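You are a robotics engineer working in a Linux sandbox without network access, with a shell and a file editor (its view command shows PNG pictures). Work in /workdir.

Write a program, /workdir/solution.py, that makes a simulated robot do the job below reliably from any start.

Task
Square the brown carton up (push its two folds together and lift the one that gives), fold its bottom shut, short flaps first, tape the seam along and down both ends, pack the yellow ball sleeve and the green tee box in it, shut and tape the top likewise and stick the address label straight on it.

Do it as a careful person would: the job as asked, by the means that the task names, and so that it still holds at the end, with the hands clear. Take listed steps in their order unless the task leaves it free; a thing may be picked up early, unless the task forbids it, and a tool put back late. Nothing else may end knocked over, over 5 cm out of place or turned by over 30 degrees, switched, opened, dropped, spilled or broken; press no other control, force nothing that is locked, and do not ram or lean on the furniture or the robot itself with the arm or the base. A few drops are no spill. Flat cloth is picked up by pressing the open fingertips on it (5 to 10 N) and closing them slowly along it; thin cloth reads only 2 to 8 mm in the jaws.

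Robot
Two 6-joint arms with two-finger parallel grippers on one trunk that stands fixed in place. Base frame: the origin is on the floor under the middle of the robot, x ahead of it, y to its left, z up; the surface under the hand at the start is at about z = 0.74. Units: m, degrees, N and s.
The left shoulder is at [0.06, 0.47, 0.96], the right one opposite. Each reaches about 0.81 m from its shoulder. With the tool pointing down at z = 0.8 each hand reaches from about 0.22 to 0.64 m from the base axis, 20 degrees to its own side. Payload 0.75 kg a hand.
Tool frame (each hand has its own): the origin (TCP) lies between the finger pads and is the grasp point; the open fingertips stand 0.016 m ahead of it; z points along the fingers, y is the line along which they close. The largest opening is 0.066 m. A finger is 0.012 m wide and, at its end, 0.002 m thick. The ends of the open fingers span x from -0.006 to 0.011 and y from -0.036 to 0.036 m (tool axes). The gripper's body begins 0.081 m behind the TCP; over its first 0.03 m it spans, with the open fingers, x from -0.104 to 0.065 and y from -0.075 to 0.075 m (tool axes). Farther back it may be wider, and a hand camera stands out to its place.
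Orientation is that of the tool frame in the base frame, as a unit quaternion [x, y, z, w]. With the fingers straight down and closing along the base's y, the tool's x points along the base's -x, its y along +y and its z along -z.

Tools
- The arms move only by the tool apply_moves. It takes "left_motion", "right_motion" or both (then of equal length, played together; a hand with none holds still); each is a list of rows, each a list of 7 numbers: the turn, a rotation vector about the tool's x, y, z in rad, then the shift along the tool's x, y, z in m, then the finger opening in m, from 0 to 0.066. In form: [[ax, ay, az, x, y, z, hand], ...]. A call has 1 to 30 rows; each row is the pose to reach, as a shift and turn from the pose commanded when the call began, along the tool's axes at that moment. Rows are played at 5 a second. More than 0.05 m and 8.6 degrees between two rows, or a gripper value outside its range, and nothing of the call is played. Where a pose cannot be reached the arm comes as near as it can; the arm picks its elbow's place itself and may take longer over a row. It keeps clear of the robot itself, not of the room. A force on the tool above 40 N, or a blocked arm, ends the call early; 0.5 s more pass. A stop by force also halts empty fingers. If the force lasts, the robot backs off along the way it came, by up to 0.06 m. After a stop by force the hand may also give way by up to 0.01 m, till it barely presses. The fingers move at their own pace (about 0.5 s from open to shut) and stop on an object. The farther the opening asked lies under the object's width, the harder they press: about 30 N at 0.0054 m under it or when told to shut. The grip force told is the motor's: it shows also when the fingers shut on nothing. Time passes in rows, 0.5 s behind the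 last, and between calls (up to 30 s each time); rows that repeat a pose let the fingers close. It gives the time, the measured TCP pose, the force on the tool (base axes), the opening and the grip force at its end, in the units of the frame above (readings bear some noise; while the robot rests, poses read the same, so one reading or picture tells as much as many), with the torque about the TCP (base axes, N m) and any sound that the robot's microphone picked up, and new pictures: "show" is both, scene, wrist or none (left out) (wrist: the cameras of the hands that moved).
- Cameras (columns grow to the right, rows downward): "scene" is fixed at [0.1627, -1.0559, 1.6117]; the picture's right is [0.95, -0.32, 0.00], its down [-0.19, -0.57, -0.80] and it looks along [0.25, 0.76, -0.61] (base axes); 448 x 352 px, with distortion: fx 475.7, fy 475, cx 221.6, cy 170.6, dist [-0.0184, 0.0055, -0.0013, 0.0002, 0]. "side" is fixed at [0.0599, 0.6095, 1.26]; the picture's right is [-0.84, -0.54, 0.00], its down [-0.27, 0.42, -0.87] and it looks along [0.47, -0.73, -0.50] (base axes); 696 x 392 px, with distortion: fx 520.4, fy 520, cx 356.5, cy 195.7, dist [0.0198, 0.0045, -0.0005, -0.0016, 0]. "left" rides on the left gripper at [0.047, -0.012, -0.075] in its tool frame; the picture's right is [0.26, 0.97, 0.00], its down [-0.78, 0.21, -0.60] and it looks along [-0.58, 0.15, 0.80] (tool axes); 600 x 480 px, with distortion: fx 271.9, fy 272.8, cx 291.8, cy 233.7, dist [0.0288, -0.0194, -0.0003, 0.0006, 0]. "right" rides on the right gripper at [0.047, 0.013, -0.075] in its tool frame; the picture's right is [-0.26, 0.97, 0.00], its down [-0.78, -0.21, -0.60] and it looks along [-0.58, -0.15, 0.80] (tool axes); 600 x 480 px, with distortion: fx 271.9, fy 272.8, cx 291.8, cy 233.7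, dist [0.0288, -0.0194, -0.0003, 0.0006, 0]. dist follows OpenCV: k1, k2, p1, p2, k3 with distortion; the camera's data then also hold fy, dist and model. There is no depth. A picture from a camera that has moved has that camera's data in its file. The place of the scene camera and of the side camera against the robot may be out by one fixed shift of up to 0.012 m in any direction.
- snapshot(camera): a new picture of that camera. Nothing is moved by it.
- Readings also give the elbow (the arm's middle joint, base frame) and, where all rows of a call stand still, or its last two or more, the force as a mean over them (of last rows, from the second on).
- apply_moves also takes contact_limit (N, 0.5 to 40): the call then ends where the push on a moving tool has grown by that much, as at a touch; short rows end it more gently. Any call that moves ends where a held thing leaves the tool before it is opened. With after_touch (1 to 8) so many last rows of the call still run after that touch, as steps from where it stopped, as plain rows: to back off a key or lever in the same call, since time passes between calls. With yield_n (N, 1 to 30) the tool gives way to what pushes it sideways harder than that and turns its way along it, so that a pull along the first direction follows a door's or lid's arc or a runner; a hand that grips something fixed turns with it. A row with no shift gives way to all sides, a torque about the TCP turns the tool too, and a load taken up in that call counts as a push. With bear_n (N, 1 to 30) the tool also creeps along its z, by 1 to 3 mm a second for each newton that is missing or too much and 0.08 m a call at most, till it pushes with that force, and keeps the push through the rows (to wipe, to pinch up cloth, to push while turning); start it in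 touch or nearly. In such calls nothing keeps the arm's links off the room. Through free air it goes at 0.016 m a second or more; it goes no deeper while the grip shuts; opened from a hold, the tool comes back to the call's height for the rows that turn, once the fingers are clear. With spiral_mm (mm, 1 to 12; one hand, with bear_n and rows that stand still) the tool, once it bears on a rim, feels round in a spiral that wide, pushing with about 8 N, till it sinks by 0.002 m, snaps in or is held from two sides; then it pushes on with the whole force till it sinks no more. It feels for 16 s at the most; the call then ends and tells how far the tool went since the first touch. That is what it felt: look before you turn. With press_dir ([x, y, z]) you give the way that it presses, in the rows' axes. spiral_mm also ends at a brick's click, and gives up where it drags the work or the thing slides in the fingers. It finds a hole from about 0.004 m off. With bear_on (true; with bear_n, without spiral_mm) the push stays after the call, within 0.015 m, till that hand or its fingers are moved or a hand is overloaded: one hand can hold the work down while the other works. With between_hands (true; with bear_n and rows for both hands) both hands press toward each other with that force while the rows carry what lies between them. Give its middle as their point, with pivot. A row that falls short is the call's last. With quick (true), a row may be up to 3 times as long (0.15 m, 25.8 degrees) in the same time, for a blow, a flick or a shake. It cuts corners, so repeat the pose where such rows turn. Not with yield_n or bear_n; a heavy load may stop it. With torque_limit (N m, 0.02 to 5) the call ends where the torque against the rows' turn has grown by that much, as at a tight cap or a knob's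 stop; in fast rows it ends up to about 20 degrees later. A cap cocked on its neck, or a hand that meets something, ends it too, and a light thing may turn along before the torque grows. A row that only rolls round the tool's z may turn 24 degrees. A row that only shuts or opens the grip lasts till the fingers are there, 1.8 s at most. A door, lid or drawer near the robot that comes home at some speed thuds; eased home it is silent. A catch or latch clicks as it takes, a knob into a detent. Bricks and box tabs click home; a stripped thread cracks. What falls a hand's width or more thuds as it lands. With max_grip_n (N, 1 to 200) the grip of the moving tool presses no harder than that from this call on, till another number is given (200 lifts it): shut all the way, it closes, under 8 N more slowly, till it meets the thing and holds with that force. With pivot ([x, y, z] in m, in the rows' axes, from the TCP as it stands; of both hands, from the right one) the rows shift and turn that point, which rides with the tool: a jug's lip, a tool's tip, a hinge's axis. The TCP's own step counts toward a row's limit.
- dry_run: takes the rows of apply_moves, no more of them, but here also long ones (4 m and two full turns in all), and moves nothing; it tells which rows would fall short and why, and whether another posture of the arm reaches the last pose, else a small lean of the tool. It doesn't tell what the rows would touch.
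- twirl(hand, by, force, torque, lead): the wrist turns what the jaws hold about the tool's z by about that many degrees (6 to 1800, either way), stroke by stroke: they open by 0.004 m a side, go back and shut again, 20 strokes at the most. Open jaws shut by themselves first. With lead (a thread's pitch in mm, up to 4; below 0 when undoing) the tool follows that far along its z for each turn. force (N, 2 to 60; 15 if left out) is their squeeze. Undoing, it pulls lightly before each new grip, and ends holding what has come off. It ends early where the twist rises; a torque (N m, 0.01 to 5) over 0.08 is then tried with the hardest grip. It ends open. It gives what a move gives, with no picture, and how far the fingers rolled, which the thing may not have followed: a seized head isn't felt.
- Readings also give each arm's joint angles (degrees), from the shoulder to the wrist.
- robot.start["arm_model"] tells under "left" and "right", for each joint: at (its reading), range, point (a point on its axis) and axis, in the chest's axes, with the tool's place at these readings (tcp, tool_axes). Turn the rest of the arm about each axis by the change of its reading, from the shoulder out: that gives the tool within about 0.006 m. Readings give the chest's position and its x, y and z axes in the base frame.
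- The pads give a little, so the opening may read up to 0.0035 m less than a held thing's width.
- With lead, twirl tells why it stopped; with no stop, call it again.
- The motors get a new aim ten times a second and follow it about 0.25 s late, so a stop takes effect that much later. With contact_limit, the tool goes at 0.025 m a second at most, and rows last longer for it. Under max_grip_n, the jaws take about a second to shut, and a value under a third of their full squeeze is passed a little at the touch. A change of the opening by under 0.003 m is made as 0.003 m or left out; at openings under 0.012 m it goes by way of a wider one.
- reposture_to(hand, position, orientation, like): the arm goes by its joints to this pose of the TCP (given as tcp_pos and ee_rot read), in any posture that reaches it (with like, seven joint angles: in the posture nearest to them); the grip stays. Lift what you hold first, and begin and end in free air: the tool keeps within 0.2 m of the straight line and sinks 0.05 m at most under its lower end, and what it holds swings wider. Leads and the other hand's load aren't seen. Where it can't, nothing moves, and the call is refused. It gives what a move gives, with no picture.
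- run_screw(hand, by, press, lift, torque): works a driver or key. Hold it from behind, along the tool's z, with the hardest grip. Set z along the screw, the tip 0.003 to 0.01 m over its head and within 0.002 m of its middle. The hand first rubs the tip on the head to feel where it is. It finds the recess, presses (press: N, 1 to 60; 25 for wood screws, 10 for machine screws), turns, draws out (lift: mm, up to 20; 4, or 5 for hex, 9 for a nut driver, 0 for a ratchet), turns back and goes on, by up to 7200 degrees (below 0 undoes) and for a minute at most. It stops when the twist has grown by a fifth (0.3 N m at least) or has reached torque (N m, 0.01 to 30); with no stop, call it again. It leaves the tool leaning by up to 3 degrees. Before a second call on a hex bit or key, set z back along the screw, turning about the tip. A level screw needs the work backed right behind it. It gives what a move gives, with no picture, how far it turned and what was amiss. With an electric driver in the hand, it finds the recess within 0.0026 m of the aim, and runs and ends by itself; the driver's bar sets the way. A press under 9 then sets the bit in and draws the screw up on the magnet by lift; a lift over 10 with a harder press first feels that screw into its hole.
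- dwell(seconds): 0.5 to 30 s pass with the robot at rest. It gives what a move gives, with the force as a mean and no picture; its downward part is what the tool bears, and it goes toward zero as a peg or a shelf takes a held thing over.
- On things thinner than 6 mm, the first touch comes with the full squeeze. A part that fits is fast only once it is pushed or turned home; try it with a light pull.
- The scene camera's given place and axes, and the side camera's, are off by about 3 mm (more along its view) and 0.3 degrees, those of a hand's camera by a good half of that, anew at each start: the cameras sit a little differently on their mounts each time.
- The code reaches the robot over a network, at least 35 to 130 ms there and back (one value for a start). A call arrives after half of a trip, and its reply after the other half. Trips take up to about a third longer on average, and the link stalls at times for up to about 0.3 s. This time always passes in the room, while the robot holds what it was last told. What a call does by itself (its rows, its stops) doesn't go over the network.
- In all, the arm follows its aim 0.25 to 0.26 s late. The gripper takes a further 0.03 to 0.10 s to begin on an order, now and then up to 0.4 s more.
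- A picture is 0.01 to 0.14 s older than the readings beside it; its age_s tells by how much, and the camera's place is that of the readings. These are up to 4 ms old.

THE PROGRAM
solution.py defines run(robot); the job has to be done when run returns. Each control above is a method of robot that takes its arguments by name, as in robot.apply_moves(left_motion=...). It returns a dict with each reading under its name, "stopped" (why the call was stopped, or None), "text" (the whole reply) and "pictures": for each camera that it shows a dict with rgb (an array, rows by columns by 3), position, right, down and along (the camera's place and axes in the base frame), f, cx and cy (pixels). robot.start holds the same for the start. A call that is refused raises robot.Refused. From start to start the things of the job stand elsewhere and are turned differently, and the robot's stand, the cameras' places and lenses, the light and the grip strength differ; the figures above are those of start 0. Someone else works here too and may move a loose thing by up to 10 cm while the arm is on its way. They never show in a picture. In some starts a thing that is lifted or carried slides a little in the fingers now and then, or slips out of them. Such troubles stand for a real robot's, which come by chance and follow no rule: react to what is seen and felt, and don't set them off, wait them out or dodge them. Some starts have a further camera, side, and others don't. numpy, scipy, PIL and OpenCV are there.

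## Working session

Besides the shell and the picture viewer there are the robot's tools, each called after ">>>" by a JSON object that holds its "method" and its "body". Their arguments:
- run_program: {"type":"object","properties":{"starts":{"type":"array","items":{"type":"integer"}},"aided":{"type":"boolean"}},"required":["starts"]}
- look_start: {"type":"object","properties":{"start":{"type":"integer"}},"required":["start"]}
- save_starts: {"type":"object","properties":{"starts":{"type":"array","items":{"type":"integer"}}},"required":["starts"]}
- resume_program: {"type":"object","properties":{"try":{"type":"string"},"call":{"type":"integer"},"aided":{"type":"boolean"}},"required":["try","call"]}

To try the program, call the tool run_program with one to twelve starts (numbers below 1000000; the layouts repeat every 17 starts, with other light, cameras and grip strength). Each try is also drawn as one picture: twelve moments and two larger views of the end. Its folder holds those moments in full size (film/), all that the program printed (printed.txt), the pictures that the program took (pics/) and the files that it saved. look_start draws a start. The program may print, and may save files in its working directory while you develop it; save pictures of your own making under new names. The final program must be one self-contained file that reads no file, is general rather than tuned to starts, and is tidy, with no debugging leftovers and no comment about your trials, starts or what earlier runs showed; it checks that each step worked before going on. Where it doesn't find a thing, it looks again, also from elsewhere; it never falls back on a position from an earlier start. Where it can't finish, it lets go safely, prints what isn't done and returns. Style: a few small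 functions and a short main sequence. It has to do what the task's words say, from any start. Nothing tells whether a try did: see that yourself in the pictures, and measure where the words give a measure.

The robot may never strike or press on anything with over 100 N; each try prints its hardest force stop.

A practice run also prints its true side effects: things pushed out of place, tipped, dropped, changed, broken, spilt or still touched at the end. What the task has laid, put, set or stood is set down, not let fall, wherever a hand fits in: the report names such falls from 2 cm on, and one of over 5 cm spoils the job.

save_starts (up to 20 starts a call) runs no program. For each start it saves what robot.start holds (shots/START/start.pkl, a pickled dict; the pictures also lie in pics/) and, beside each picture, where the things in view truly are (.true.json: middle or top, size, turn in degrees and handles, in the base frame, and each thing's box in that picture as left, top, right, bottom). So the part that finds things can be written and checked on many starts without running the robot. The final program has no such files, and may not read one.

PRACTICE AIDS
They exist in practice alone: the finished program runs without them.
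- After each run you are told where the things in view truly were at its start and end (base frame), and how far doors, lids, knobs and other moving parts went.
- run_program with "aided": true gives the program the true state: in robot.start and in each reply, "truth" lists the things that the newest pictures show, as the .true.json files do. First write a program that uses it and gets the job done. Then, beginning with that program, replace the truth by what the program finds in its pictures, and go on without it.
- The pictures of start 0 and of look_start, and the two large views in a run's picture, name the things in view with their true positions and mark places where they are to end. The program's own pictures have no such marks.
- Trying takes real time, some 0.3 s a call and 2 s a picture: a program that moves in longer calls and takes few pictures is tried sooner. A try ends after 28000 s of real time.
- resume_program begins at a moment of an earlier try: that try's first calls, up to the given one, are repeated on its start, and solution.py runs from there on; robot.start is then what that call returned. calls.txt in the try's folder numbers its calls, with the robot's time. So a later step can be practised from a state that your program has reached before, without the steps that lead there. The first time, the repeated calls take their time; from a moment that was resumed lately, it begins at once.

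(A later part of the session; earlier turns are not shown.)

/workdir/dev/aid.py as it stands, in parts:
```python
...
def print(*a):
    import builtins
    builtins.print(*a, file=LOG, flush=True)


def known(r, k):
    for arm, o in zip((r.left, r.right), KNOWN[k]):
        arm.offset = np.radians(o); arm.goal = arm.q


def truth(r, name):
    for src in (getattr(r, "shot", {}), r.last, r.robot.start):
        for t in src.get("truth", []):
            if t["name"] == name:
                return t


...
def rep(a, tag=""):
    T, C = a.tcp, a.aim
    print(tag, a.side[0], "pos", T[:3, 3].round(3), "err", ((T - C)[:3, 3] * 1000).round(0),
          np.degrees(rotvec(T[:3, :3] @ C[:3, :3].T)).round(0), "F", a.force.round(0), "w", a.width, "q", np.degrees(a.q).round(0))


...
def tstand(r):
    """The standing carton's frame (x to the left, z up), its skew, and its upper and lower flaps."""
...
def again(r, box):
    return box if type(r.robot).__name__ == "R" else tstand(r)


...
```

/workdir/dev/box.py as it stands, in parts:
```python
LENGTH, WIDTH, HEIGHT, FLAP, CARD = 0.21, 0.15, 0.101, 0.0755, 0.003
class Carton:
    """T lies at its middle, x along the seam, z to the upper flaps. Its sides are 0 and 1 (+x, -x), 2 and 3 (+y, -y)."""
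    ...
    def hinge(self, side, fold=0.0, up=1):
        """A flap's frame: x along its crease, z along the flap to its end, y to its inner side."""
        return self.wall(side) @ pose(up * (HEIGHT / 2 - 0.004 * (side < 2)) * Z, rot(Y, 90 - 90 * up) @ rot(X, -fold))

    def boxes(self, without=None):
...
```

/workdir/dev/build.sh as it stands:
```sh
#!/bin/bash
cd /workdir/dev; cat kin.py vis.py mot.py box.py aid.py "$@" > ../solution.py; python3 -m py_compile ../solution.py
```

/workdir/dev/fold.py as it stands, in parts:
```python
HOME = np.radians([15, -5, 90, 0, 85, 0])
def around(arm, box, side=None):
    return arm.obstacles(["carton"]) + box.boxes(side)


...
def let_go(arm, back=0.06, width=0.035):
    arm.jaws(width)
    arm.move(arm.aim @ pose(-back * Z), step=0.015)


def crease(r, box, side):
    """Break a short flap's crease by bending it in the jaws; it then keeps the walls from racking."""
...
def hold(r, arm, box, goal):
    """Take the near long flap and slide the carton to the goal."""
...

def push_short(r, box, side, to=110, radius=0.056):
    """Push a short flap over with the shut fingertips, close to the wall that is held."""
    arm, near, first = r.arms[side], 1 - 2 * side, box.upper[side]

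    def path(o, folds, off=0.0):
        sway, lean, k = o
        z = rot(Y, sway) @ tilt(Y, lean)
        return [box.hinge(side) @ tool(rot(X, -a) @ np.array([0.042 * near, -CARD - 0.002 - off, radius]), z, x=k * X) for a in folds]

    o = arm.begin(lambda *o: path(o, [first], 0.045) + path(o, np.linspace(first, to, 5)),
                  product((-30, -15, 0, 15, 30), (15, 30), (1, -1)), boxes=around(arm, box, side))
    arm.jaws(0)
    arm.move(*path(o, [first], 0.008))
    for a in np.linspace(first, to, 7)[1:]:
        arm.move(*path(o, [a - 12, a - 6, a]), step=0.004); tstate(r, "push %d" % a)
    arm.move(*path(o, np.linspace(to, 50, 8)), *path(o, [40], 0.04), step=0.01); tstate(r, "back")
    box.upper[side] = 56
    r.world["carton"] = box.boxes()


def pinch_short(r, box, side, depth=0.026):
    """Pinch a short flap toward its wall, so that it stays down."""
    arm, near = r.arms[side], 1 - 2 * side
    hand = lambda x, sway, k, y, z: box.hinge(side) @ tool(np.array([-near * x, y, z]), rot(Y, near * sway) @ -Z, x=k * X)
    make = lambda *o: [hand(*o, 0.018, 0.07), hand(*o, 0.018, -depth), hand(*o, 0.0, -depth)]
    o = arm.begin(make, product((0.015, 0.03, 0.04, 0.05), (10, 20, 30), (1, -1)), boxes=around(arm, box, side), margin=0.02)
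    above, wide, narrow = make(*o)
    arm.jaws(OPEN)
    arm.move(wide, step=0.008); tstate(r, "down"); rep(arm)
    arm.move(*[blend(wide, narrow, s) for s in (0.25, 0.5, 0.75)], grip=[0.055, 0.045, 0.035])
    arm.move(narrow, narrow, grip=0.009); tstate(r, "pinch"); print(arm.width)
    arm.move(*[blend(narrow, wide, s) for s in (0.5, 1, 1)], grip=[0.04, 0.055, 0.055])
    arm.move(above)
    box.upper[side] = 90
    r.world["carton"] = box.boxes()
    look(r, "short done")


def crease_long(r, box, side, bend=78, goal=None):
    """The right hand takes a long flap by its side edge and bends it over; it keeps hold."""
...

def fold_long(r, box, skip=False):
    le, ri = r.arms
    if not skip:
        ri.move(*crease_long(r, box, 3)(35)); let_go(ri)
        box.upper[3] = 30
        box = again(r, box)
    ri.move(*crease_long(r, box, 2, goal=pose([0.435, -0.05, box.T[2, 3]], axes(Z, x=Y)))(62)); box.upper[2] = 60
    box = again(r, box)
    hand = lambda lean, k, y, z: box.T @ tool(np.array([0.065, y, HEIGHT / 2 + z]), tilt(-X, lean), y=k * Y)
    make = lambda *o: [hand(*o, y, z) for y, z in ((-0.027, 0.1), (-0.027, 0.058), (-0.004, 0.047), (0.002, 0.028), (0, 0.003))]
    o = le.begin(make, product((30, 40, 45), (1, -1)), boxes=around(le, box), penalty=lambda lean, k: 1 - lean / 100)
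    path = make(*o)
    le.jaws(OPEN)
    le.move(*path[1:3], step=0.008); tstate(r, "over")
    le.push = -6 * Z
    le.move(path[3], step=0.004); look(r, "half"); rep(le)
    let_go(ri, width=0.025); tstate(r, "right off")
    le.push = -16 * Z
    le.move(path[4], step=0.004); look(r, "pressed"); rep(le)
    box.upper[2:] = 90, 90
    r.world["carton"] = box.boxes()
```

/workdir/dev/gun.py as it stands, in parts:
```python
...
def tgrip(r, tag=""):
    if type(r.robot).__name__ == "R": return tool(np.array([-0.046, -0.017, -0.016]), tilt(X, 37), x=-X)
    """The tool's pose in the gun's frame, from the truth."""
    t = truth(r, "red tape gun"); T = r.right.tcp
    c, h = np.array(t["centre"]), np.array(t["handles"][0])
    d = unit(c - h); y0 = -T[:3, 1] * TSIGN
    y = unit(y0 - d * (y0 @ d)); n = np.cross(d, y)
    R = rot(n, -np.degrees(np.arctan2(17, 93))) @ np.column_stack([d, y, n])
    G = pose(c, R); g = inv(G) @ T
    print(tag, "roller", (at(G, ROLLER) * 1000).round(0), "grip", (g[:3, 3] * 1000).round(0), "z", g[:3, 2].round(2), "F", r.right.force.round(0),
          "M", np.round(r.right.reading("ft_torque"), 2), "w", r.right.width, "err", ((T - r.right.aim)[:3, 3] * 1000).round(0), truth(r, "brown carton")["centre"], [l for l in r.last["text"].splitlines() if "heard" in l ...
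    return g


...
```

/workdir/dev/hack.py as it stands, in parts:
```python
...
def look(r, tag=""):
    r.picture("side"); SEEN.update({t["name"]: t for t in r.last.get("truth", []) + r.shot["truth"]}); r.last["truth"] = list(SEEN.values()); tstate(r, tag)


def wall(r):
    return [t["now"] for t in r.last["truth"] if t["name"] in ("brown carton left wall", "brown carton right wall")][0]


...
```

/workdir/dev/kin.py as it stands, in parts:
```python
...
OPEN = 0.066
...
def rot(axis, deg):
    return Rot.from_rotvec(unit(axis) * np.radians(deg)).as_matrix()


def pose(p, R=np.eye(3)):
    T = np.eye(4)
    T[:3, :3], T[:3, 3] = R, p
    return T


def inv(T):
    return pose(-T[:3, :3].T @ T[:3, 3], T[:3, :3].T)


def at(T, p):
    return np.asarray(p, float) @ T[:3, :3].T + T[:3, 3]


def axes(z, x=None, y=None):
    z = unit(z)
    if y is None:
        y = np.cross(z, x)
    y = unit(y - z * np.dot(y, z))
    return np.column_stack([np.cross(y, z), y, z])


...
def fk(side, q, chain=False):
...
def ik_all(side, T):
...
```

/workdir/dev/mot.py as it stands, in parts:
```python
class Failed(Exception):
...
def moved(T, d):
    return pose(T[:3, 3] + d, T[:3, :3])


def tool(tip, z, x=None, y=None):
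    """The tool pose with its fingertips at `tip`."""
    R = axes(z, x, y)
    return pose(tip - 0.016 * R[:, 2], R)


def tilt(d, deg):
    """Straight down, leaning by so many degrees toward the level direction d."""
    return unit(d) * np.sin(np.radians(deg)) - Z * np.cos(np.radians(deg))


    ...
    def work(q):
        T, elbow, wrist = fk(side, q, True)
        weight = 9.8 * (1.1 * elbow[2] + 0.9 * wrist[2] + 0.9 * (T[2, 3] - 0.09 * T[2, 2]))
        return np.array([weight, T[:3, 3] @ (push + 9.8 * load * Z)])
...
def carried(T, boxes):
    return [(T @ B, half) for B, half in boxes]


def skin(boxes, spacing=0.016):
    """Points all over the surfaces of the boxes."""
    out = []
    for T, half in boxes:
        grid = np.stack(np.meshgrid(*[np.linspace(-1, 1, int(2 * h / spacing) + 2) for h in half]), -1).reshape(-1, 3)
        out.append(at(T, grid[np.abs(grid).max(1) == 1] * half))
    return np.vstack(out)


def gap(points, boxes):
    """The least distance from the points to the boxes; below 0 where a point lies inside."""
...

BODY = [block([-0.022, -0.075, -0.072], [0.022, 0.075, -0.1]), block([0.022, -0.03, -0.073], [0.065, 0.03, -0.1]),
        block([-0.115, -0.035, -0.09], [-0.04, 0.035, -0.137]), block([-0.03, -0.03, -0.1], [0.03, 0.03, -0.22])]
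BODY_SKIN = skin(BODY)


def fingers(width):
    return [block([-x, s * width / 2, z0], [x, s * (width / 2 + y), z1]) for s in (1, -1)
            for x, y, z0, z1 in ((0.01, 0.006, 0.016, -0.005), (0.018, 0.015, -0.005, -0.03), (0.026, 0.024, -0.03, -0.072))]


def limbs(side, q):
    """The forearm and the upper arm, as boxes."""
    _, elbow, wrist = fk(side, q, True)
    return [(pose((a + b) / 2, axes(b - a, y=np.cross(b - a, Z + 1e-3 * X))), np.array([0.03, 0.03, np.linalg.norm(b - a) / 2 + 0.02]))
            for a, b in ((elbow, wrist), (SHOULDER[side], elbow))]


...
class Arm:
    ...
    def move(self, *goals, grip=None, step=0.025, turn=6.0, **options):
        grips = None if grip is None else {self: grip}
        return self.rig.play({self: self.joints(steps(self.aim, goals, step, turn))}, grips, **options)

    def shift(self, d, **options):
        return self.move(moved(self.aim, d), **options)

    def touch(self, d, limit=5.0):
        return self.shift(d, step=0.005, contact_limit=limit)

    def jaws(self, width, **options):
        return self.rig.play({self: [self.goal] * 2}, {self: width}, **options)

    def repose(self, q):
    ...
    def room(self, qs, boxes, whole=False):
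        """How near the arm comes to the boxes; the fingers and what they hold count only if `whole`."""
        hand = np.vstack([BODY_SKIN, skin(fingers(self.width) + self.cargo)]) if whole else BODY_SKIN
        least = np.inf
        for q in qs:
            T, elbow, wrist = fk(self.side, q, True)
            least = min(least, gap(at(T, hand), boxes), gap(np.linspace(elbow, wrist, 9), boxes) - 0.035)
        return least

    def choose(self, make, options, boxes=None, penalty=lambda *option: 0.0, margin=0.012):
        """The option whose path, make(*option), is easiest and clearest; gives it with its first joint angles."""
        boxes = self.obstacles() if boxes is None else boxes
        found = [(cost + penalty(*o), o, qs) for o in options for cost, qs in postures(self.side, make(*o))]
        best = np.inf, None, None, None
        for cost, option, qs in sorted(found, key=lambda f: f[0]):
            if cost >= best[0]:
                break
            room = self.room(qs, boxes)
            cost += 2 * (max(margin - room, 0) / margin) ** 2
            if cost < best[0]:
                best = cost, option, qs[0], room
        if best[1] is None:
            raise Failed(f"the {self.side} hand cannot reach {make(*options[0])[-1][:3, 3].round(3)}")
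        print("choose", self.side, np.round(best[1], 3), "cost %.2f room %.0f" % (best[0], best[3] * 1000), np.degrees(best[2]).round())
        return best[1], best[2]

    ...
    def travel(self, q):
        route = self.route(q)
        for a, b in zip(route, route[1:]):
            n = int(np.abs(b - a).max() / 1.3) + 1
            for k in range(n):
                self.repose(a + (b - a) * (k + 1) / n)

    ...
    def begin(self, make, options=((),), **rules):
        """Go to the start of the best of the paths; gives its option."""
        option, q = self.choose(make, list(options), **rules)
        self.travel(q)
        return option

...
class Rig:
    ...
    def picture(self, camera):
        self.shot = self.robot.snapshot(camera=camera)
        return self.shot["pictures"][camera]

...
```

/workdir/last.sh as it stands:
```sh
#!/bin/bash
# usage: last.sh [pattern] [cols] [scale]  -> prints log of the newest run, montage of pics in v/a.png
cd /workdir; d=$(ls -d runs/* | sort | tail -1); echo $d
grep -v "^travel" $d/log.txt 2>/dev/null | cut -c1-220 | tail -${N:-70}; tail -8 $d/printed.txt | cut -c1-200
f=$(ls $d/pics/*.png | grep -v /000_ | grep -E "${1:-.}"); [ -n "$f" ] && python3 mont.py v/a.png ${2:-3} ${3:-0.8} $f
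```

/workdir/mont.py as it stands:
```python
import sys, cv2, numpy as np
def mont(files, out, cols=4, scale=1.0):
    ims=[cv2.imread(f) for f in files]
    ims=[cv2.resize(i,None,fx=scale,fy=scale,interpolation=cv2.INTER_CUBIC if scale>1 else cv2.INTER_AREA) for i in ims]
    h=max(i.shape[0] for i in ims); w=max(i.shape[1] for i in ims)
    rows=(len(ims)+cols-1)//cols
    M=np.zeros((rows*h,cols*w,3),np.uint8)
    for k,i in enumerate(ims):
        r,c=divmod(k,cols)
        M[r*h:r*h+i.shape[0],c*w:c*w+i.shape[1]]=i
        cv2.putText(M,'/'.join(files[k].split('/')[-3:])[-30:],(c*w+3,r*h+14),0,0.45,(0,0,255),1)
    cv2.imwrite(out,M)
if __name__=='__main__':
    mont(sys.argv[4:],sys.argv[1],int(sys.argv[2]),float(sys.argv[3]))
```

```bash
cd /workdir && ./last.sh side 4 0.45 | sed 's/| bot.*| top *[-0-9]* *[-0-9]* *[-0-9]* *[-0-9]*//' | grep -v "^carry"
```

```text
runs/059_start13
 t=632 walls 90.2 90.2  [0.478, -0.034, 0.866] 92.0 90
choose left [ 0 11  1] cost 8.75 room -12 [  24.   36.  117.  -71.  -69. -155.]
choose right [ 0 11  1] cost 0.42 room 18 [  11.   36.  116.  -87.  -76. -152.]
 l pos [0.394 0.087 0.862] err [-3. -1.  1.] [-0.  0. -0.] F [-6. 15.  3.] w 0.0659 q [  30.   38.  113.  -67.  -65. -153.]
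 r pos [ 0.405 -0.161  0.862] err [-1.  1.  1.] [0. 0. 0.] F [ -3. -13.   4.] w 0.0661 q [  18.   37.  114.  -82.  -73. -151.]
[[0.04, -0.999, -0.0, 0.402], [-0.999, -0.04, -0.0, -0.036], [0.0, 0.0, -1.0, 0.866]]
 l pos [0.394 0.087 0.862] err [-2. -1.  1.] [-0.  0. -0.] F [-5. 15.  3.] w 0.0659 q [  30.   38.  113.  -67.  -65. -153.]
 r pos [ 0.406 -0.161  0.862] err [-1.  1.  1.] [0. 0. 0.] F [ -3. -13.   3.] w 0.0661 q [  18.   37.  114.  -82.  -73. -151.]
[[0.04, -0.999, -0.0, 0.402], [-0.999, -0.04, -0.0, -0.036], [0.0, 0.0, -1.0, 0.866]]
 l pos [0.418 0.093 0.918] err [-2. -2. -2.] [ 0.  0. -0.] F [-1.  8. -3.] w 0.0659 q [  27.   31.  108.  -77.  -65. -140.]
 r pos [ 0.419 -0.155  0.919] err [-1.  0. -1.] [-0. -0.  0.] F [-0. -9. -4.] w 0.0661 q [  18.   29.  114.  -83.  -70. -142.]
[[0.01, -1.0, -0.0, 0.421], [-1.0, -0.01, -0.0, -0.03], [0.0, 0.0, -1.0, 0.923]]
 l pos [0.416 0.094 0.921] err [-2. -1.  0.] [ 0.  0. -0.] F [-3. 10.  2.] w 0.0659 q [  26.   34.  105.  -80.  -70. -109.]
 r pos [ 0.416 -0.154  0.92 ] err [-1.  1.  0.] [ 0. -0.  0.] F [-4. -9.  0.] w 0.0661 q [  18.   31.  110.  -85.  -76. -111.]
[[0.013, -0.864, -0.503, 0.418], [-1.0, -0.004, -0.02, -0.028], [0.016, 0.503, -0.864, 0.921]]
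 l pos [0.413 0.093 0.922] err [-2. -2. -0.] [-0.  0. -0.] F [1. 7. 1.] w 0.0659 q [ 26.  36. 106. -75. -75. -83.]
 r pos [ 0.414 -0.154  0.922] err [-0.  1. -0.] [ 0. -0. -0.] F [ 0. -7.  1.] w 0.0661 q [ 18.  34. 111. -81. -80. -86.]
[[0.036, -0.498, -0.866, 0.415], [-0.999, -0.003, -0.04, -0.03], [0.018, 0.867, -0.498, 0.92]]
 l pos [0.412 0.093 0.926] err [-0. -1.  1.] [-0. -0.  0.] F [ 4.  6. -3.] w 0.0659 q [ 27.  35. 110. -67. -75. -58.]
 r pos [ 0.41  -0.153  0.923] err [-2.  1. -2.] [-0. -0.  0.] F [ 4. -6. -4.] w 0.0661 q [ 18.  33. 115. -74. -80. -60.]
[[0.04, -0.01, -0.999, 0.412], [-0.999, -0.0, -0.04, -0.029], [-0.0, 1.0, -0.01, 0.92]]
 l pos [0.411 0.093 0.932] err [-0. -1.  2.] [-0. -0. -0.] F [ 5.  6. -3.] w 0.0661 q [ 28.  31. 114. -64. -70. -30.]
 r pos [ 0.409 -0.152  0.927] err [-3.  3. -3.] [-0. -0.  1.] F [ 4. -7. -4.] w 0.0661 q [ 20.  29. 119. -71. -75. -31.]
[[0.051, 0.49, -0.87, 0.408], [-0.999, 0.016, -0.05, -0.028], [-0.011, 0.872, 0.49, 0.923]]
 l pos [0.416 0.094 0.936] err [ 1. -1.  2.] [-0.  0.  0.] F [-1.  8. -2.] w 0.0661 q [ 28.  28. 113. -68. -63.   6.]
 r pos [ 0.41  -0.151  0.932] err [-5.  4. -2.] [-0.  0.  1.] F [-2. -9. -5.] w 0.0661 q [ 20.  26. 119. -75. -69.   5.]
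[[0.037, 0.864, -0.502, 0.407], [-0.999, 0.019, -0.04, -0.028], [-0.025, 0.503, 0.864, 0.925]]
 l pos [0.422 0.096 0.936] err [2. 1. 0.] [-0.  0.  1.] F [-2. 10.  1.] w 0.0661 q [ 26.  29. 108. -77. -64.  43.]
 r pos [ 0.414 -0.15   0.935] err [-6.  5. -1.] [ 0. -0.  1.] F [-5. -9.  1.] w 0.0661 q [ 19.  26. 114. -83. -70.  41.]
[[0.03, 1.0, -0.0, 0.407], [-0.999, 0.03, -0.03, -0.026], [-0.03, 0.001, 1.0, 0.928]]
 l pos [0.422 0.095 0.809] err [2. 0. 1.] [-0.  0.  1.] F [-2.  9.  3.] w 0.0661 q [ 26.  49. 104. -70. -69.  26.]
 r pos [ 0.414 -0.151  0.808] err [-6.  4.  0.] [-0. -0.  1.] F [-4. -9.  2.] w 0.0661 q [ 19.  47. 110. -78. -73.  23.]
[[0.02, 1.0, -0.01, 0.407], [-0.999, 0.02, -0.03, -0.026], [-0.03, 0.011, 1.0, 0.802]]
let go t=671 walls 90.2 90.2  [0.33, -0.031, 0.792] 92.0 90
```

View /workdir/v/a.png

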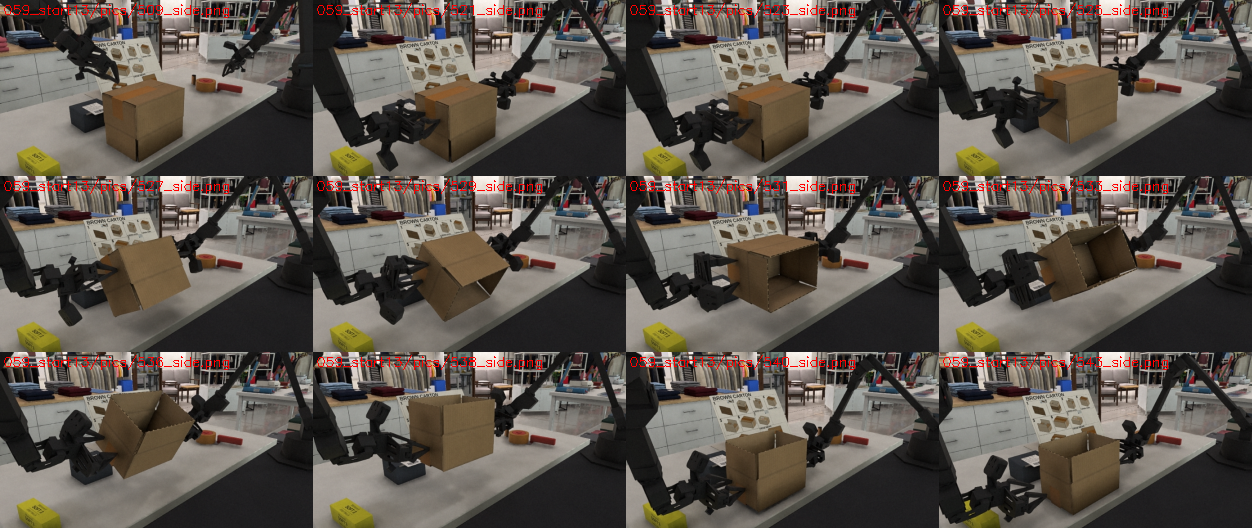

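```bash
cd /workdir/dev
cat > t7.py <<'E'
exec(open('kin.py').read()+open('vis.py').read()+open('mot.py').read()+open('box.py').read())
box = Carton(pose([0.42,-0.03,0.792], axes(Z,x=Y)))
B = box.boxes()
floor = -0.047
for name,size,xs in (("sleeve",(0.135,0.046,0.046),(0.025,0.042)),("tee",(0.095,0.05,0.03),(-0.022,))):
  L,W,H=size
  for x in xs:
   for drop in (0.004,0.012):
    res=[]
    for way,lean,off,roll,yo in product((1,-1),range(10,55,5),np.arange(-0.05,0.051,0.01),(0,5,10,15),(0,) if L>0.1 else (-0.02,0,0.02)):
        if abs(off)>L/2-0.015: continue
        if x<0 and roll: continue
        # object x axis = way * box y ; dummy camera toward +object x
        O = box.T @ pose([x,yo,floor+H/2+drop], rot(Y,-roll) @ axes(Z,x=way*Y))
        T = O @ tool(np.array([off,0,H/2-0.018]), tilt(X,lean), x=-X)
        pts = at(T, np.vstack([BODY_SKIN, skin(fingers(W+0.01))]))
        qs = ik_all("left",T)
        if not qs: continue
        res.append((round(gap(pts,B)*1000,1),way,lean,round(off,3),roll,yo,np.degrees(qs[0]).round().tolist()))
    res.sort(reverse=True)
    print(name,x,drop)
    for w in (1,-1):
        for q in [q for q in res if q[1]==w][:2]: print('   ',q)
E
python3 t7.py
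```

```text
sleeve 0.025 0.004
    (np.float64(4.0), 1, 10, np.float64(0.05), 0, 0, [54.0, 63.0, 38.0, 8.0, 85.0, -127.0])
    (np.float64(-0.2), 1, 10, np.float64(0.03), 0, 0, [52.0, 69.0, 25.0, 8.0, 92.0, -128.0])
    (np.float64(4.5), -1, 10, np.float64(0.02), 5, 0, [55.0, 69.0, 24.0, -11.0, 84.0, 56.0])
    (np.float64(4.5), -1, 10, np.float64(0.02), 0, 0, [54.0, 61.0, 40.0, -8.0, 72.0, 56.0])
sleeve 0.025 0.012
    (np.float64(4.0), 1, 10, np.float64(0.05), 0, 0, [54.0, 62.0, 38.0, 8.0, 86.0, -127.0])
    (np.float64(-0.2), 1, 10, np.float64(0.03), 0, 0, [52.0, 69.0, 25.0, 8.0, 93.0, -128.0])
    (np.float64(5.5), -1, 20, np.float64(0.04), 5, 0, [57.0, 64.0, 36.0, -20.0, 74.0, 60.0])
    (np.float64(5.0), -1, 20, np.float64(0.04), 0, 0, [56.0, 58.0, 47.0, -18.0, 64.0, 62.0])
sleeve 0.042 0.004
    (np.float64(3.0), 1, 10, np.float64(0.05), 0, 0, [53.0, 58.0, 48.0, 8.0, 81.0, -129.0])
    (np.float64(3.0), 1, 10, np.float64(0.02), 0, 0, [51.0, 65.0, 34.0, 8.0, 88.0, -130.0])
    (np.float64(3.0), -1, 30, np.float64(0.05), 0, 0, [57.0, 54.0, 61.0, -32.0, 52.0, 74.0])
    (np.float64(3.0), -1, 25, np.float64(0.05), 0, 0, [55.0, 55.0, 57.0, -25.0, 56.0, 67.0])
sleeve 0.042 0.012
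    (np.float64(3.0), 1, 15, np.float64(0.03), 0, 0, [50.0, 68.0, 27.0, 11.0, 95.0, -130.0])
    (np.float64(3.0), 1, 10, np.float64(0.05), 0, 0, [53.0, 57.0, 47.0, 8.0, 82.0, -129.0])
    (np.float64(4.4), -1, 30, np.float64(0.05), 15, 0, [59.0, 66.0, 37.0, -34.0, 76.0, 63.0])
    (np.float64(3.0), -1, 30, np.float64(0.05), 0, 0, [57.0, 53.0, 61.0, -32.0, 53.0, 73.0])
tee -0.022 0.004
    (np.float64(1.7), -1, 10, np.float64(-0.01), 0, 0.02, [61.0, 69.0, 29.0, -9.0, 78.0, 62.0])
    (np.float64(1.7), -1, 10, np.float64(-0.03), 0, 0, [61.0, 69.0, 29.0, -9.0, 78.0, 62.0])
tee -0.022 0.012
    (np.float64(1.7), -1, 10, np.float64(-0.01), 0, 0.02, [61.0, 68.0, 29.0, -9.0, 78.0, 62.0])
    (np.float64(1.7), -1, 10, np.float64(-0.03), 0, 0, [61.0, 68.0, 29.0, -9.0, 78.0, 62.0])
```

```bash
cd /workdir/dev; python3 - <<'E'
s=open('mot.py').read()
a=s.index('def skin('); b=s.index('BODY = [')
s=s[:a]+'''def gap(these, those):
    """How far apart two lists of boxes are at least; below 0 where they overlap."""
    (A, ha), (B, hb) = ([np.array(part) for part in zip(*boxes)] for boxes in (these, those))
    t = np.einsum("aij,abi->abj", A[:, :3, :3], B[None, :, :3, 3] - A[:, None, :3, 3])
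    a, b = np.nonzero(np.linalg.norm(np.maximum(np.abs(t) - ha[:, None], 0), axis=2) - np.linalg.norm(hb, axis=1) < 0.1)
    R = np.einsum("nij,nik->nkj", A[a, :3, :3], B[b, :3, :3])
    ways = np.concatenate([np.broadcast_to(np.eye(3), R.shape), R, *[np.cross(e, R) for e in np.eye(3)]], 1)
    ways = ways / (np.linalg.norm(ways, axis=2, keepdims=True) + 1e-9)
    apart = np.abs(ways @ t[a, b, :, None]) - np.abs(ways) @ ha[a, :, None] - np.abs(ways @ R.transpose(0, 2, 1)) @ hb[b, :, None]
    return np.where(np.abs(ways).max(2) > 0.5, apart[..., 0], -1).max(1).min(initial=0.1)


'''+s[b:]
s=s.replace('BODY_SKIN = skin(BODY)\n','')
a=s.index('        hand = np.vstack([BODY_SKIN'); b=s.index('    def choose(')
s=s[:a]+'''        hand = BODY + (fingers(self.width) + self.cargo if whole else [])
        return gap([box for q in qs for box in carried(fk(self.side, q), hand) + limbs(self.side, q)[:1]], boxes)

'''+s[b:]
open('mot.py','w').write(s)
s=open('t7.py').read()
s=s.replace('pts = at(T, np.vstack([BODY_SKIN, skin(fingers(W+0.01))]))','pts = carried(T, BODY + fingers(W+0.01))').replace('-0.03,0.792','0.05,0.792').replace('(round(gap(pts,B)*1000,1),way,lean,round(off,3)','(float(round(gap(pts,B)*1000,1)),way,lean,float(round(off,3))')
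s+='''
import time; t=time.time()
for i in range(100): gap(pts,B)
print((time.time()-t)*10,"ms")
'''
open('t7.py','w').write(s)
E
python3 t7.py
```

```text
sleeve 0.025 0.004
    (-0.9, 1, 30, 0.04, 0, 0, [43.0, 63.0, 43.0, 20.0, 97.0, -139.0])
    (-2.5, 1, 30, 0.04, 5, 0, [44.0, 67.0, 34.0, 18.0, 104.0, -134.0])
    (-0.9, -1, 30, 0.04, 0, 0, [54.0, 43.0, 83.0, -37.0, 42.0, 79.0])
    (-2.5, -1, 30, 0.04, 5, 0, [55.0, 45.0, 78.0, -37.0, 48.0, 77.0])
sleeve 0.025 0.012
    (3.3, 1, 30, 0.05, 0, 0, [43.0, 59.0, 48.0, 20.0, 95.0, -139.0])
    (0.7, 1, 30, 0.04, 5, 0, [44.0, 66.0, 34.0, 18.0, 105.0, -134.0])
    (3.3, -1, 30, 0.05, 0, 0, [53.0, 43.0, 81.0, -36.0, 43.0, 76.0])
    (0.7, -1, 30, 0.04, 5, 0, [55.0, 44.0, 78.0, -37.0, 49.0, 76.0])
sleeve 0.042 0.004
    (-5.6, 1, 30, 0.04, 5, 0, [43.0, 63.0, 43.0, 17.0, 100.0, -137.0])
    (-5.8, 1, 30, 0.04, 10, 0, [44.0, 67.0, 34.0, 14.0, 107.0, -133.0])
    (-5.6, -1, 30, 0.04, 5, 0, [54.0, 43.0, 83.0, -39.0, 46.0, 78.0])
    (-5.8, -1, 30, 0.04, 10, 0, [55.0, 45.0, 78.0, -39.0, 52.0, 75.0])
sleeve 0.042 0.012
    (-0.6, 1, 30, 0.04, 10, 0, [44.0, 67.0, 34.0, 14.0, 107.0, -133.0])
    (-3.0, 1, 25, 0.03, 10, 0, [44.0, 64.0, 37.0, 11.0, 103.0, -133.0])
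    (-0.6, -1, 30, 0.04, 10, 0, [55.0, 44.0, 78.0, -38.0, 53.0, 75.0])
    (-3.0, -1, 25, 0.03, 10, 0, [54.0, 44.0, 77.0, -32.0, 56.0, 69.0])
tee -0.022 0.004
    (-14.8, 1, 10, 0.03, 0, 0.02, [52.0, 56.0, 55.0, 8.0, 76.0, -131.0])
    (-19.8, 1, 10, 0.02, 0, -0.02, [48.0, 67.0, 33.0, 7.0, 87.0, -133.0])
    (-11.6, -1, 30, 0.02, 0, -0.02, [57.0, 51.0, 69.0, -35.0, 47.0, 78.0])
    (-12.9, -1, 25, 0.02, 0, 0, [57.0, 50.0, 70.0, -28.0, 49.0, 73.0])
tee -0.022 0.012
    (-13.4, 1, 10, 0.03, 0, 0.02, [52.0, 55.0, 55.0, 8.0, 77.0, -130.0])
    (-18.5, 1, 25, 0.03, 0, 0.02, [48.0, 69.0, 31.0, 18.0, 98.0, -133.0])
    (-5.5, -1, 30, 0.02, 0, -0.02, [57.0, 50.0, 69.0, -34.0, 48.0, 77.0])
    (-10.0, -1, 25, 0.03, 0, 0, [56.0, 50.0, 68.0, -27.0, 51.0, 71.0])
0.3859853744506836 ms
```

```bash
cd /workdir/dev; cat > pack.py <<'E'


SLEEVE, TEES = np.array([0.135, 0.046, 0.046]), np.array([0.095, 0.05, 0.03])
FLOOR = -0.045


def tthing(r, name):
    r.picture("scene"); t = truth(r, name)
    return pose(t["centre"], rot(Z, t["yaw"]))


def pack(r, arm, box, name, size, x, roll, incline):
    """Lay one of the goods across the carton's floor. The hand only fits in leaning, with its fingers near the far wall."""
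    grip = tool(np.array([size[0] / 2 - 0.016, 0, size[2] / 2 - 0.016]), tilt(X, 32 - incline), x=-X)
    T = tthing(r, name)
    r.world.pop(name)
    lying = lambda k: T @ pose(0 * Z, rot(Z, k)) @ grip
    k, = arm.begin(lambda k: [moved(lying(k), 0.07 * Z), lying(k)], [(0,), (180,)])
    arm.jaws(OPEN); arm.move(lying(k), step=0.012)
    arm.jaws(0, max_grip_n=15); rep(arm)
    arm.cargo = carried(inv(grip), [(np.eye(4), size / 2)])
    arm.shift(0.08 * Z, step=0.015); r.picture("side"); print(truth(r, name))

    def inside(x, z, yaw=0.0, roll=0.0, y=-0.052):
        R = rot(Z, yaw) @ rot(Y, -roll) @ axes(Z, x=-Y) @ rot(Y, -incline)
        tip = rot(Z, yaw) @ [0, y, 0] + [x, 0, FLOOR + z]
        return box.T @ pose(tip, R) @ pose(0 * Z, grip[:3, :3]) @ pose(-0.016 * Z)

    way = lambda yaw: [inside(0, 0.25, yaw), inside(0, 0.175, yaw), inside(0, 0.165), inside(x, 0.1, 0, roll), inside(x, 0.055, 0, roll)]
    yaw, = arm.begin(way, [(50,), (-50,)] if size[0] > 0.1 else [(0,)])
    for T in way(yaw)[1:]:
        arm.move(T, step=0.015); r.picture("side"); print(truth(r, name), truth(r, "brown carton")["centre"]); rep(arm)
    r.picture(arm.side)
    print(arm.touch(-0.025 * Z, 7)); rep(arm); r.picture("side"); r.picture("scene"); r.picture(arm.side); print(truth(r, name), truth(r, "brown carton")["centre"])
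    print("tip over floor", at(inv(box.T), at(arm.tcp, 0.016 * Z))[2] - FLOOR)
    arm.jaws(size[1] + 0.008, max_grip_n=200); arm.cargo = []
    r.picture(arm.side); print(truth(r, name))
    arm.move(inside(x, 0.1, 0, roll), inside(0, 0.22), step=0.015)
E
cat > e3.py <<'E'


def run(robot):
    r = Rig(robot); known(r, 13)
    le, ri = r.arms
    ri.repose(ri.goal); le.repose(le.goal)
    box = tstand(r)
    pack(r, le, box, "yellow ball sleeve", SLEEVE, 0.039, 9, 3)
    box = again(r, box)
    pack(r, le, box, "green tee box", TEES, -0.023, 0, 12)
    r.picture("scene"); r.picture("left")
E
./build.sh hack.py fold.py gun.py pack.py e3.py; tail -2 ../runs/059_start13/calls.txt
```

```text
490 682.9 s reposture_to
491 683.0 s snapshot
```

>>> {"method": "resume_program", "body": {"try": "runs/059_start13", "call": 490, "aided": true}}

```text
start 13: the program crashed; ended at 710 s after 32 calls; force stops 0; side effects: mail balls is still touched; picture: runs/060_start13/film.png
truly, at the start (base frame, m): brown carton middle [0.48, -0.225, 0.742], turned -90.0 degrees; yellow ball sleeve middle [0.494, 0.112, 0.763], turned -171.0 degrees; brown carton inside top [0.435, -0.225, 0.818], turned -90.0 degrees; green tee box middle [0.455, -0.009, 0.755], turned 73.0 degrees; address label middle [0.601, 0.03, 0.815], turned -90.0 degrees; brown carton back bottom flap middle [0.391, -0.375, 0.751], turned to 0.0 degrees (shut 90.0, open 0.0); brown carton front bottom flap middle [0.391, -0.225, 0.742], turned to 0.0 degrees (shut 90.0, open 0.0); brown carton left bottom flap middle [0.395, -0.195, 0.748], turned to 0.0 degrees (shut 90.0, open 0.0); brown carton right bottom flap middle [0.395, -0.405, 0.744], turned to -0.0 degrees (shut 90.0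, open 0.0); brown carton back wall middle [0.48, -0.375, 0.751], turned to 178.0 degrees (shut 90.0, open 0.0); brown carton left wall middle [0.48, -0.195, 0.748], turned to 2.0 degrees (shut 90.0, open 0.0); brown carton right wall middle [0.48, -0.405, 0.744], turned to 2.0 degrees (shut 90.0, open 0.0); brown carton back top flap middle [0.569, -0.375, 0.751], turned to 0.0 degrees (shut 90.0, open 0.0); brown carton left top flap middle [0.565, -0.195, 0.748], turned to 0.0 degrees (shut 90.0, open 0.0); brown carton front top flap middle [0.569, -0.225, 0.742], turned to 0.0 degrees (shut 90.0, open 0.0); brown carton right top flap middle [0.565, -0.405, 0.744], turned to -0.0 degrees (shut 90.0, open 0.0)
truly, at the end (base frame, m): brown carton middle [0.329, -0.029, 0.792], turned 92.0 degrees; yellow ball sleeve middle [0.409, 0.019, 0.77], turned -178.0 degrees; green tee box middle [0.35, 0.292, 0.755], turned 73.0 degrees; address label middle [0.601, 0.03, 0.815], turned -90.0 degrees; brown carton back wall middle [0.483, -0.025, 0.792], turned to 89.8 degrees (shut 90.0, open 0.0); brown carton back bottom flap middle [0.445, -0.026, 0.742], turned to 90.2 degrees (shut 90.0, open 0.0); brown carton right bottom flap middle [0.404, 0.042, 0.746], turned to 89.9 degrees (shut 90.0, open 0.0); brown carton right wall middle [0.403, 0.08, 0.792], turned to 90.2 degrees (shut 90.0, open 0.0); brown carton front bottom flap middle [0.367, -0.028, 0.742], turned to 90.2 degrees (shut 90.0, open 0.0); brown carton back top flap middle [0.483, -0.025, 0.881], turned to -0.4 degrees (shut 90.0, open 0.0); brown carton right top flap middle [0.403, 0.08, 0.877], turned to -0.9 degrees (shut 90.0, open 0.0); brown carton left bottom flap middle [0.408, -0.096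, 0.746], turned to 89.9 degrees (shut 90.0, open 0.0); brown carton front top flap middle [0.33, -0.029, 0.881], turned to 0.7 degrees (shut 90.0, open 0.0); brown carton left wall middle [0.409, -0.134, 0.792], turned to 90.2 degrees (shut 90.0, open 0.0); brown carton left top flap middle [0.409, -0.133, 0.877], turned to 1.1 degrees (shut 90.0, open 0.0); label feeder middle [0.636, 0.03, 0.777], turned -90.0 degrees
truly, parts that move: brown carton back bottom flap turns from 90 (shut) to 0 (open) degrees: 0 at the start, 0 to 90.3 on the way, 90.2 at the end; brown carton front bottom flap turns from 90 (shut) to 0 (open) degrees: 0 at the start, 0 to 90.2 on the way, 90.2 at the end; brown carton left bottom flap turns from 90 (shut) to 0 (open) degrees: 0 at the start, 0 to 90 on the way, 89.9 at the end; brown carton right bottom flap turns from 90 (shut) to 0 (open) degrees: -0 at the start, -0 to 90 on the way, 89.9 at the end; brown carton back wall turns from 90 (shut) to 0 (open) degrees: 178 at the start, 89.8 to 178 on the way, 89.8 at the end; brown carton left wall turns from 90 (shut) to 0 (open) degrees: 2 at the start, 2 to 90.2 on the way, 90.2 at the end; brown carton right wall turns from 90 (shut) to 0 (open) degrees: 2 at the start, 2 to 90.2 on the way, 90.2 at the end; brown carton back top flap turns from 90 (shut) to 0 (open) degrees: 0 at the start, -0.4 to 0.3 on the way, -0.4 at the end
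Traceback (most recent call last):
  File "solution.py", line 1211, in run
    pack(r, le, box, "yellow ball sleeve", SLEEVE, 0.039, 9, 3)
    ~~~~^^^^^^^^^^^^^^^^^^^^^^^^^^^^^^^^^^^^^^^^^^^^^^^^^^^^^^^
  File "solution.py", line 1203, in pack
    arm.move(inside(x, 0.1, 0, roll), inside(0, 0.22), step=0.015)
    ~~~~~~~~^^^^^^^^^^^^^^^^^^^^^^^^^^^^^^^^^^^^^^^^^^^^^^^^^^^^^^
  File "solution.py", line 412, in move
    return self.rig.play({self: self.joints(steps(self.aim, goals, step, turn))}, grips, **options)
                                ~~~~~~~~~~~^^^^^^^^^^^^^^^^^^^^^^^^^^^^^^^^^^^^
  File "solution.py", line 396, in joints
    raise Failed(f"the {self.side} hand cannot reach {T[:3, 3].round(3)}")
<run_path>.Failed: the left hand cannot reach [ 0.45  -0.028  0.981]
```

```bash
cd /workdir && ./last.sh "side|left" 5 0.38 | sed "s/| bot.*| top *[-0-9]* *[-0-9]* *[-0-9]* *[-0-9]*//; s/{'name': '[a-z ]*', //; s/'size': [^]]*], //" | cut -c1-170
```

```text
runs/060_start13
 t=684 walls 90.2 90.2  [0.33, -0.031, 0.792] 92.0 90
choose left [180] cost 0.06 room 62 [ 29.  24. 102. -32.  33.  61.]
 l pos [0.522 0.28  0.784] err [-0. -2.  0.] [-0. -0. -0.] F [ 1. -1.  4.] w 0.045 q [ 29.  33. 104. -44.  25.  74.]
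'centre': [0.477, 0.279, 0.84], 'yaw': -171.0, 'tilt': 0, 'foot_top_z': [0.817, 0.863]}
choose left [-50] cost 1.72 room 2 [56. 43. 39. -4. 66.  8.]
refused [ 29.  23. 102. -31.  35.  59.] [ 15.  -3.  91. -30. -29.  53.]
refused [ 15.  -3.  91. -30. -29.  53.] [ 36.  20.  65. -17.  19.  31.]
'centre': [0.404, -0.034, 0.911], 'yaw': 133.0, 'tilt': 3, 'foot_top_z': [0.884, 0.938]} [0.33, -0.031, 0.792]
 l pos [ 0.434 -0.062  0.935] err [-2. -1. -1.] [ 0. -0. -0.] F [0. 0. 1.] w 0.045 q [56. 43. 54. -6. 52. 10.]
'centre': [0.411, -0.026, 0.901], 'yaw': -177.0, 'tilt': 3, 'foot_top_z': [0.874, 0.928]} [0.33, -0.031, 0.792]
 l pos [ 0.45  -0.027  0.924] err [ 0.  1. -1.] [ 0. -0. -0.] F [-6.  9. -2.] w 0.045 q [ 60.  53.  36. -29.  76.  66.]
'centre': [0.41, 0.014, 0.837], 'yaw': -178.0, 'tilt': 10, 'foot_top_z': [0.807, 0.868]} [0.33, -0.031, 0.792]
 l pos [0.449 0.008 0.861] err [ 0. -1.  0.] [-0. -0. -0.] F [ 1. -1.  1.] w 0.045 q [ 60.  53.  50. -34.  71.  68.]
'centre': [0.409, 0.015, 0.791], 'yaw': -178.0, 'tilt': 10, 'foot_top_z': [0.76, 0.821]} [0.33, -0.031, 0.792]
 l pos [0.448 0.009 0.814] err [-1.  0. -2.] [-0.  0. -0.] F [ 0. -1.  0.] w 0.045 q [ 60.  56.  53. -35.  66.  72.]
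STOP stopped in row 6 (left hand): the force on the tool changed by as much as was asked; the commanded p
stopped in row 6 (left hand): the force on the tool changed by as much as was asked; the commanded pose now lies on the row's line, as far along as the tool got
 l pos [0.45  0.01  0.793] err [ 0.  0. -0.] [ 0.  0. -0.] F [ 2. -1.  1.] w 0.045 q [ 60.  58.  53. -36.  64.  74.]
'centre': [0.41, 0.015, 0.772], 'yaw': -177.0, 'tilt': 9, 'foot_top_z': [0.746, 0.799]} [0.33, -0.03, 0.792]
tip over floor 0.032888321946868485
'centre': [0.409, 0.019, 0.77], 'yaw': -178.0, 'tilt': 0, 'foot_top_z': [0.747, 0.793]}
    arm.move(inside(x, 0.1, 0, roll), inside(0, 0.22), step=0.015)
    ~~~~~~~~^^^^^^^^^^^^^^^^^^^^^^^^^^^^^^^^^^^^^^^^^^^^^^^^^^^^^^
  File "solution.py", line 412, in move
    return self.rig.play({self: self.joints(steps(self.aim, goals, step, turn))}, grips, **options)
                                ~~~~~~~~~~~^^^^^^^^^^^^^^^^^^^^^^^^^^^^^^^^^^^^
  File "solution.py", line 396, in joints
    raise Failed(f"the {self.side} hand cannot reach {T[:3, 3].round(3)}")
<run_path>.Failed: the left hand cannot reach [ 0.45  -0.028  0.981]
```

View /workdir/v/a.png

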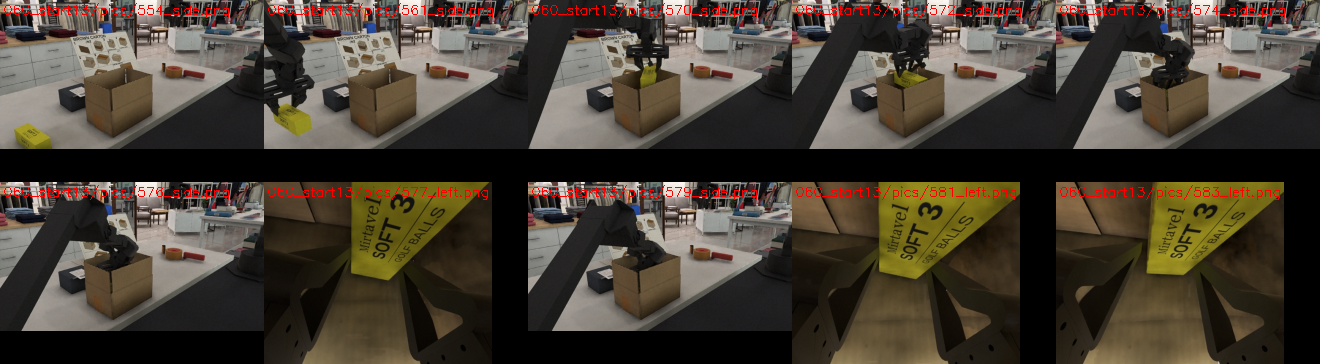

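```bash
cd /workdir/dev
python3 - <<'E'
s=open('pack.py').read()
s=s.replace("arm.move(inside(x, 0.1, 0, roll), inside(0, 0.22), step=0.015)","arm.move(inside(x, 0.1, 0, roll), inside(0, 0.15), inside(0, 0.15) @ pose(-0.06 * Z), step=0.015)")
s=s.replace("inside(x, 0.055, 0, roll)]","inside(x, 0.05, 0, roll)]")
s=s.replace("arm.move(T, step=0.015); r.picture(\"side\"); print(truth(r, name), truth(r, \"brown carton\")[\"centre\"]); rep(arm)","arm.move(T, step=0.015)")
open('pack.py','w').write(s)
s=open('fold.py').read()
a=s.index('def push_short'); b=s.index('def pinch_short')
s=s[:a]+'''def push_short(r, box, side, to, radius=0.056):
    """Push a short flap over with the shut fingertips, close to the wall that is held; gives the way back."""
    arm, near, first = r.arms[side], 1 - 2 * side, box.upper[side]

    def path(o, folds, off=0.0):
        sway, lean, k = o
        z = rot(Y, sway) @ tilt(Y, lean)
        return [box.hinge(side) @ tool(rot(X, -a) @ np.array([0.042 * near, -CARD - 0.002 - off, radius]), z, x=k * X) for a in folds]

    o = arm.begin(lambda *o: path(o, [first], 0.045) + path(o, np.linspace(first, to, 5)),
                  product((-30, -15, 0, 15, 30), (15, 30), (1, -1)), boxes=around(arm, box, side))
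    arm.jaws(0)
    arm.move(*path(o, [first], 0.008))
    arm.move(*path(o, np.linspace(first, to, 28)), step=0.005); look(r, "pushed")
    box.upper[side] = 90
    r.world["carton"] = box.boxes()
    return path(o, np.linspace(to, 50, 8)) + path(o, [40], 0.04)


'''+s[b:]
a=s.index('def fold_long'); b=s.index('    hand = lambda lean, k, y, z: box.T')
s=s[:a]+'''def shut(r, box, station):
    le, ri = r.arms
    hold(r, le, box, station)
    crease(r, box, 1)
    ri.move(*push_short(r, box, 1, 110), step=0.01)
    box.upper[1] = 56
    pinch_short(r, box, 1)
    hold(r, ri, box, station)
    let_go(le)
    back = push_short(r, box, 0, 99)
    let_go(ri); look(r, "left holds short")
    ri.move(*crease_long(r, box, 3)(35)); let_go(ri)
    box.upper[3] = 30
    le.move(*back, step=0.01); look(r, "left off"); le.travel(HOME)
    box = again(r, box)
    ri.move(*crease_long(r, box, 2, goal=station)(62)); box.upper[2] = 60
    box = again(r, box)
'''+s[b:]
open('fold.py','w').write(s)
E
cat > e3.py <<'E'


def run(robot):
    r = Rig(robot); known(r, 13)
    le, ri = r.arms
    ri.repose(ri.goal)
    box = tstand(r)
    le.move(moved(le.aim, 0.05 * Z), moved(le.aim, [0, -0.015, 0.11]), moved(le.aim, [0, -0.015, 0.11]) @ pose(-0.06 * Z), step=0.015)
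    pack(r, le, box, "green tee box", TEES, -0.023, 0, 12)
    le.travel(HOME)
    box = again(r, box)
    shut(r, box, pose([0.42, -0.03, 0.792], axes(Z, x=Y)))
    r.picture("scene"); r.picture("left")
E
./build.sh hack.py fold.py gun.py pack.py e3.py; tail -3 ../runs/060_start13/calls.txt; python3 mock.py ../runs/060_start13; grep choose /tmp/mock/log.txt
```

```text
518 709.2 s snapshot
519 710.3 s apply_moves
520 710.4 s snapshot
  File "solution.py", line 1219, in run
    le.move(moved(le.aim, 0.05 * Z), moved(le.aim, [0, -0.015, 0.11]), moved(le.aim, [0, -0.015, 0.11]) @ pose(-0.06 * Z), step=0.015)
    ~~~~~~~^^^^^^^^^^^^^^^^^^^^^^^^^^^^^^^^^^^^^^^^^^^^^^^^^^^^^^^^^^^^^^^^^^^^^^^^^^^^^^^^^^^^^^^^^^^^^^^^^^^^^^^^^^^^^^^^^^^^^^^^^^^
  File "solution.py", line 412, in move
    return self.rig.play({self: self.joints(steps(self.aim, goals, step, turn))}, grips, **options)
                                ~~~~~~~~~~~^^^^^^^^^^^^^^^^^^^^^^^^^^^^^^^^^^^^
  File "solution.py", line 396, in joints
    raise Failed(f"the {self.side} hand cannot reach {T[:3, 3].round(3)}")
Failed: the left hand cannot reach [0.405 0.363 1.264]

 t=685 walls 90.2 90.2 | bot LRFB   90    -    -    - | top    1    0    1    0 [0.33, -0.031, 0.792] 92.0 90
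```

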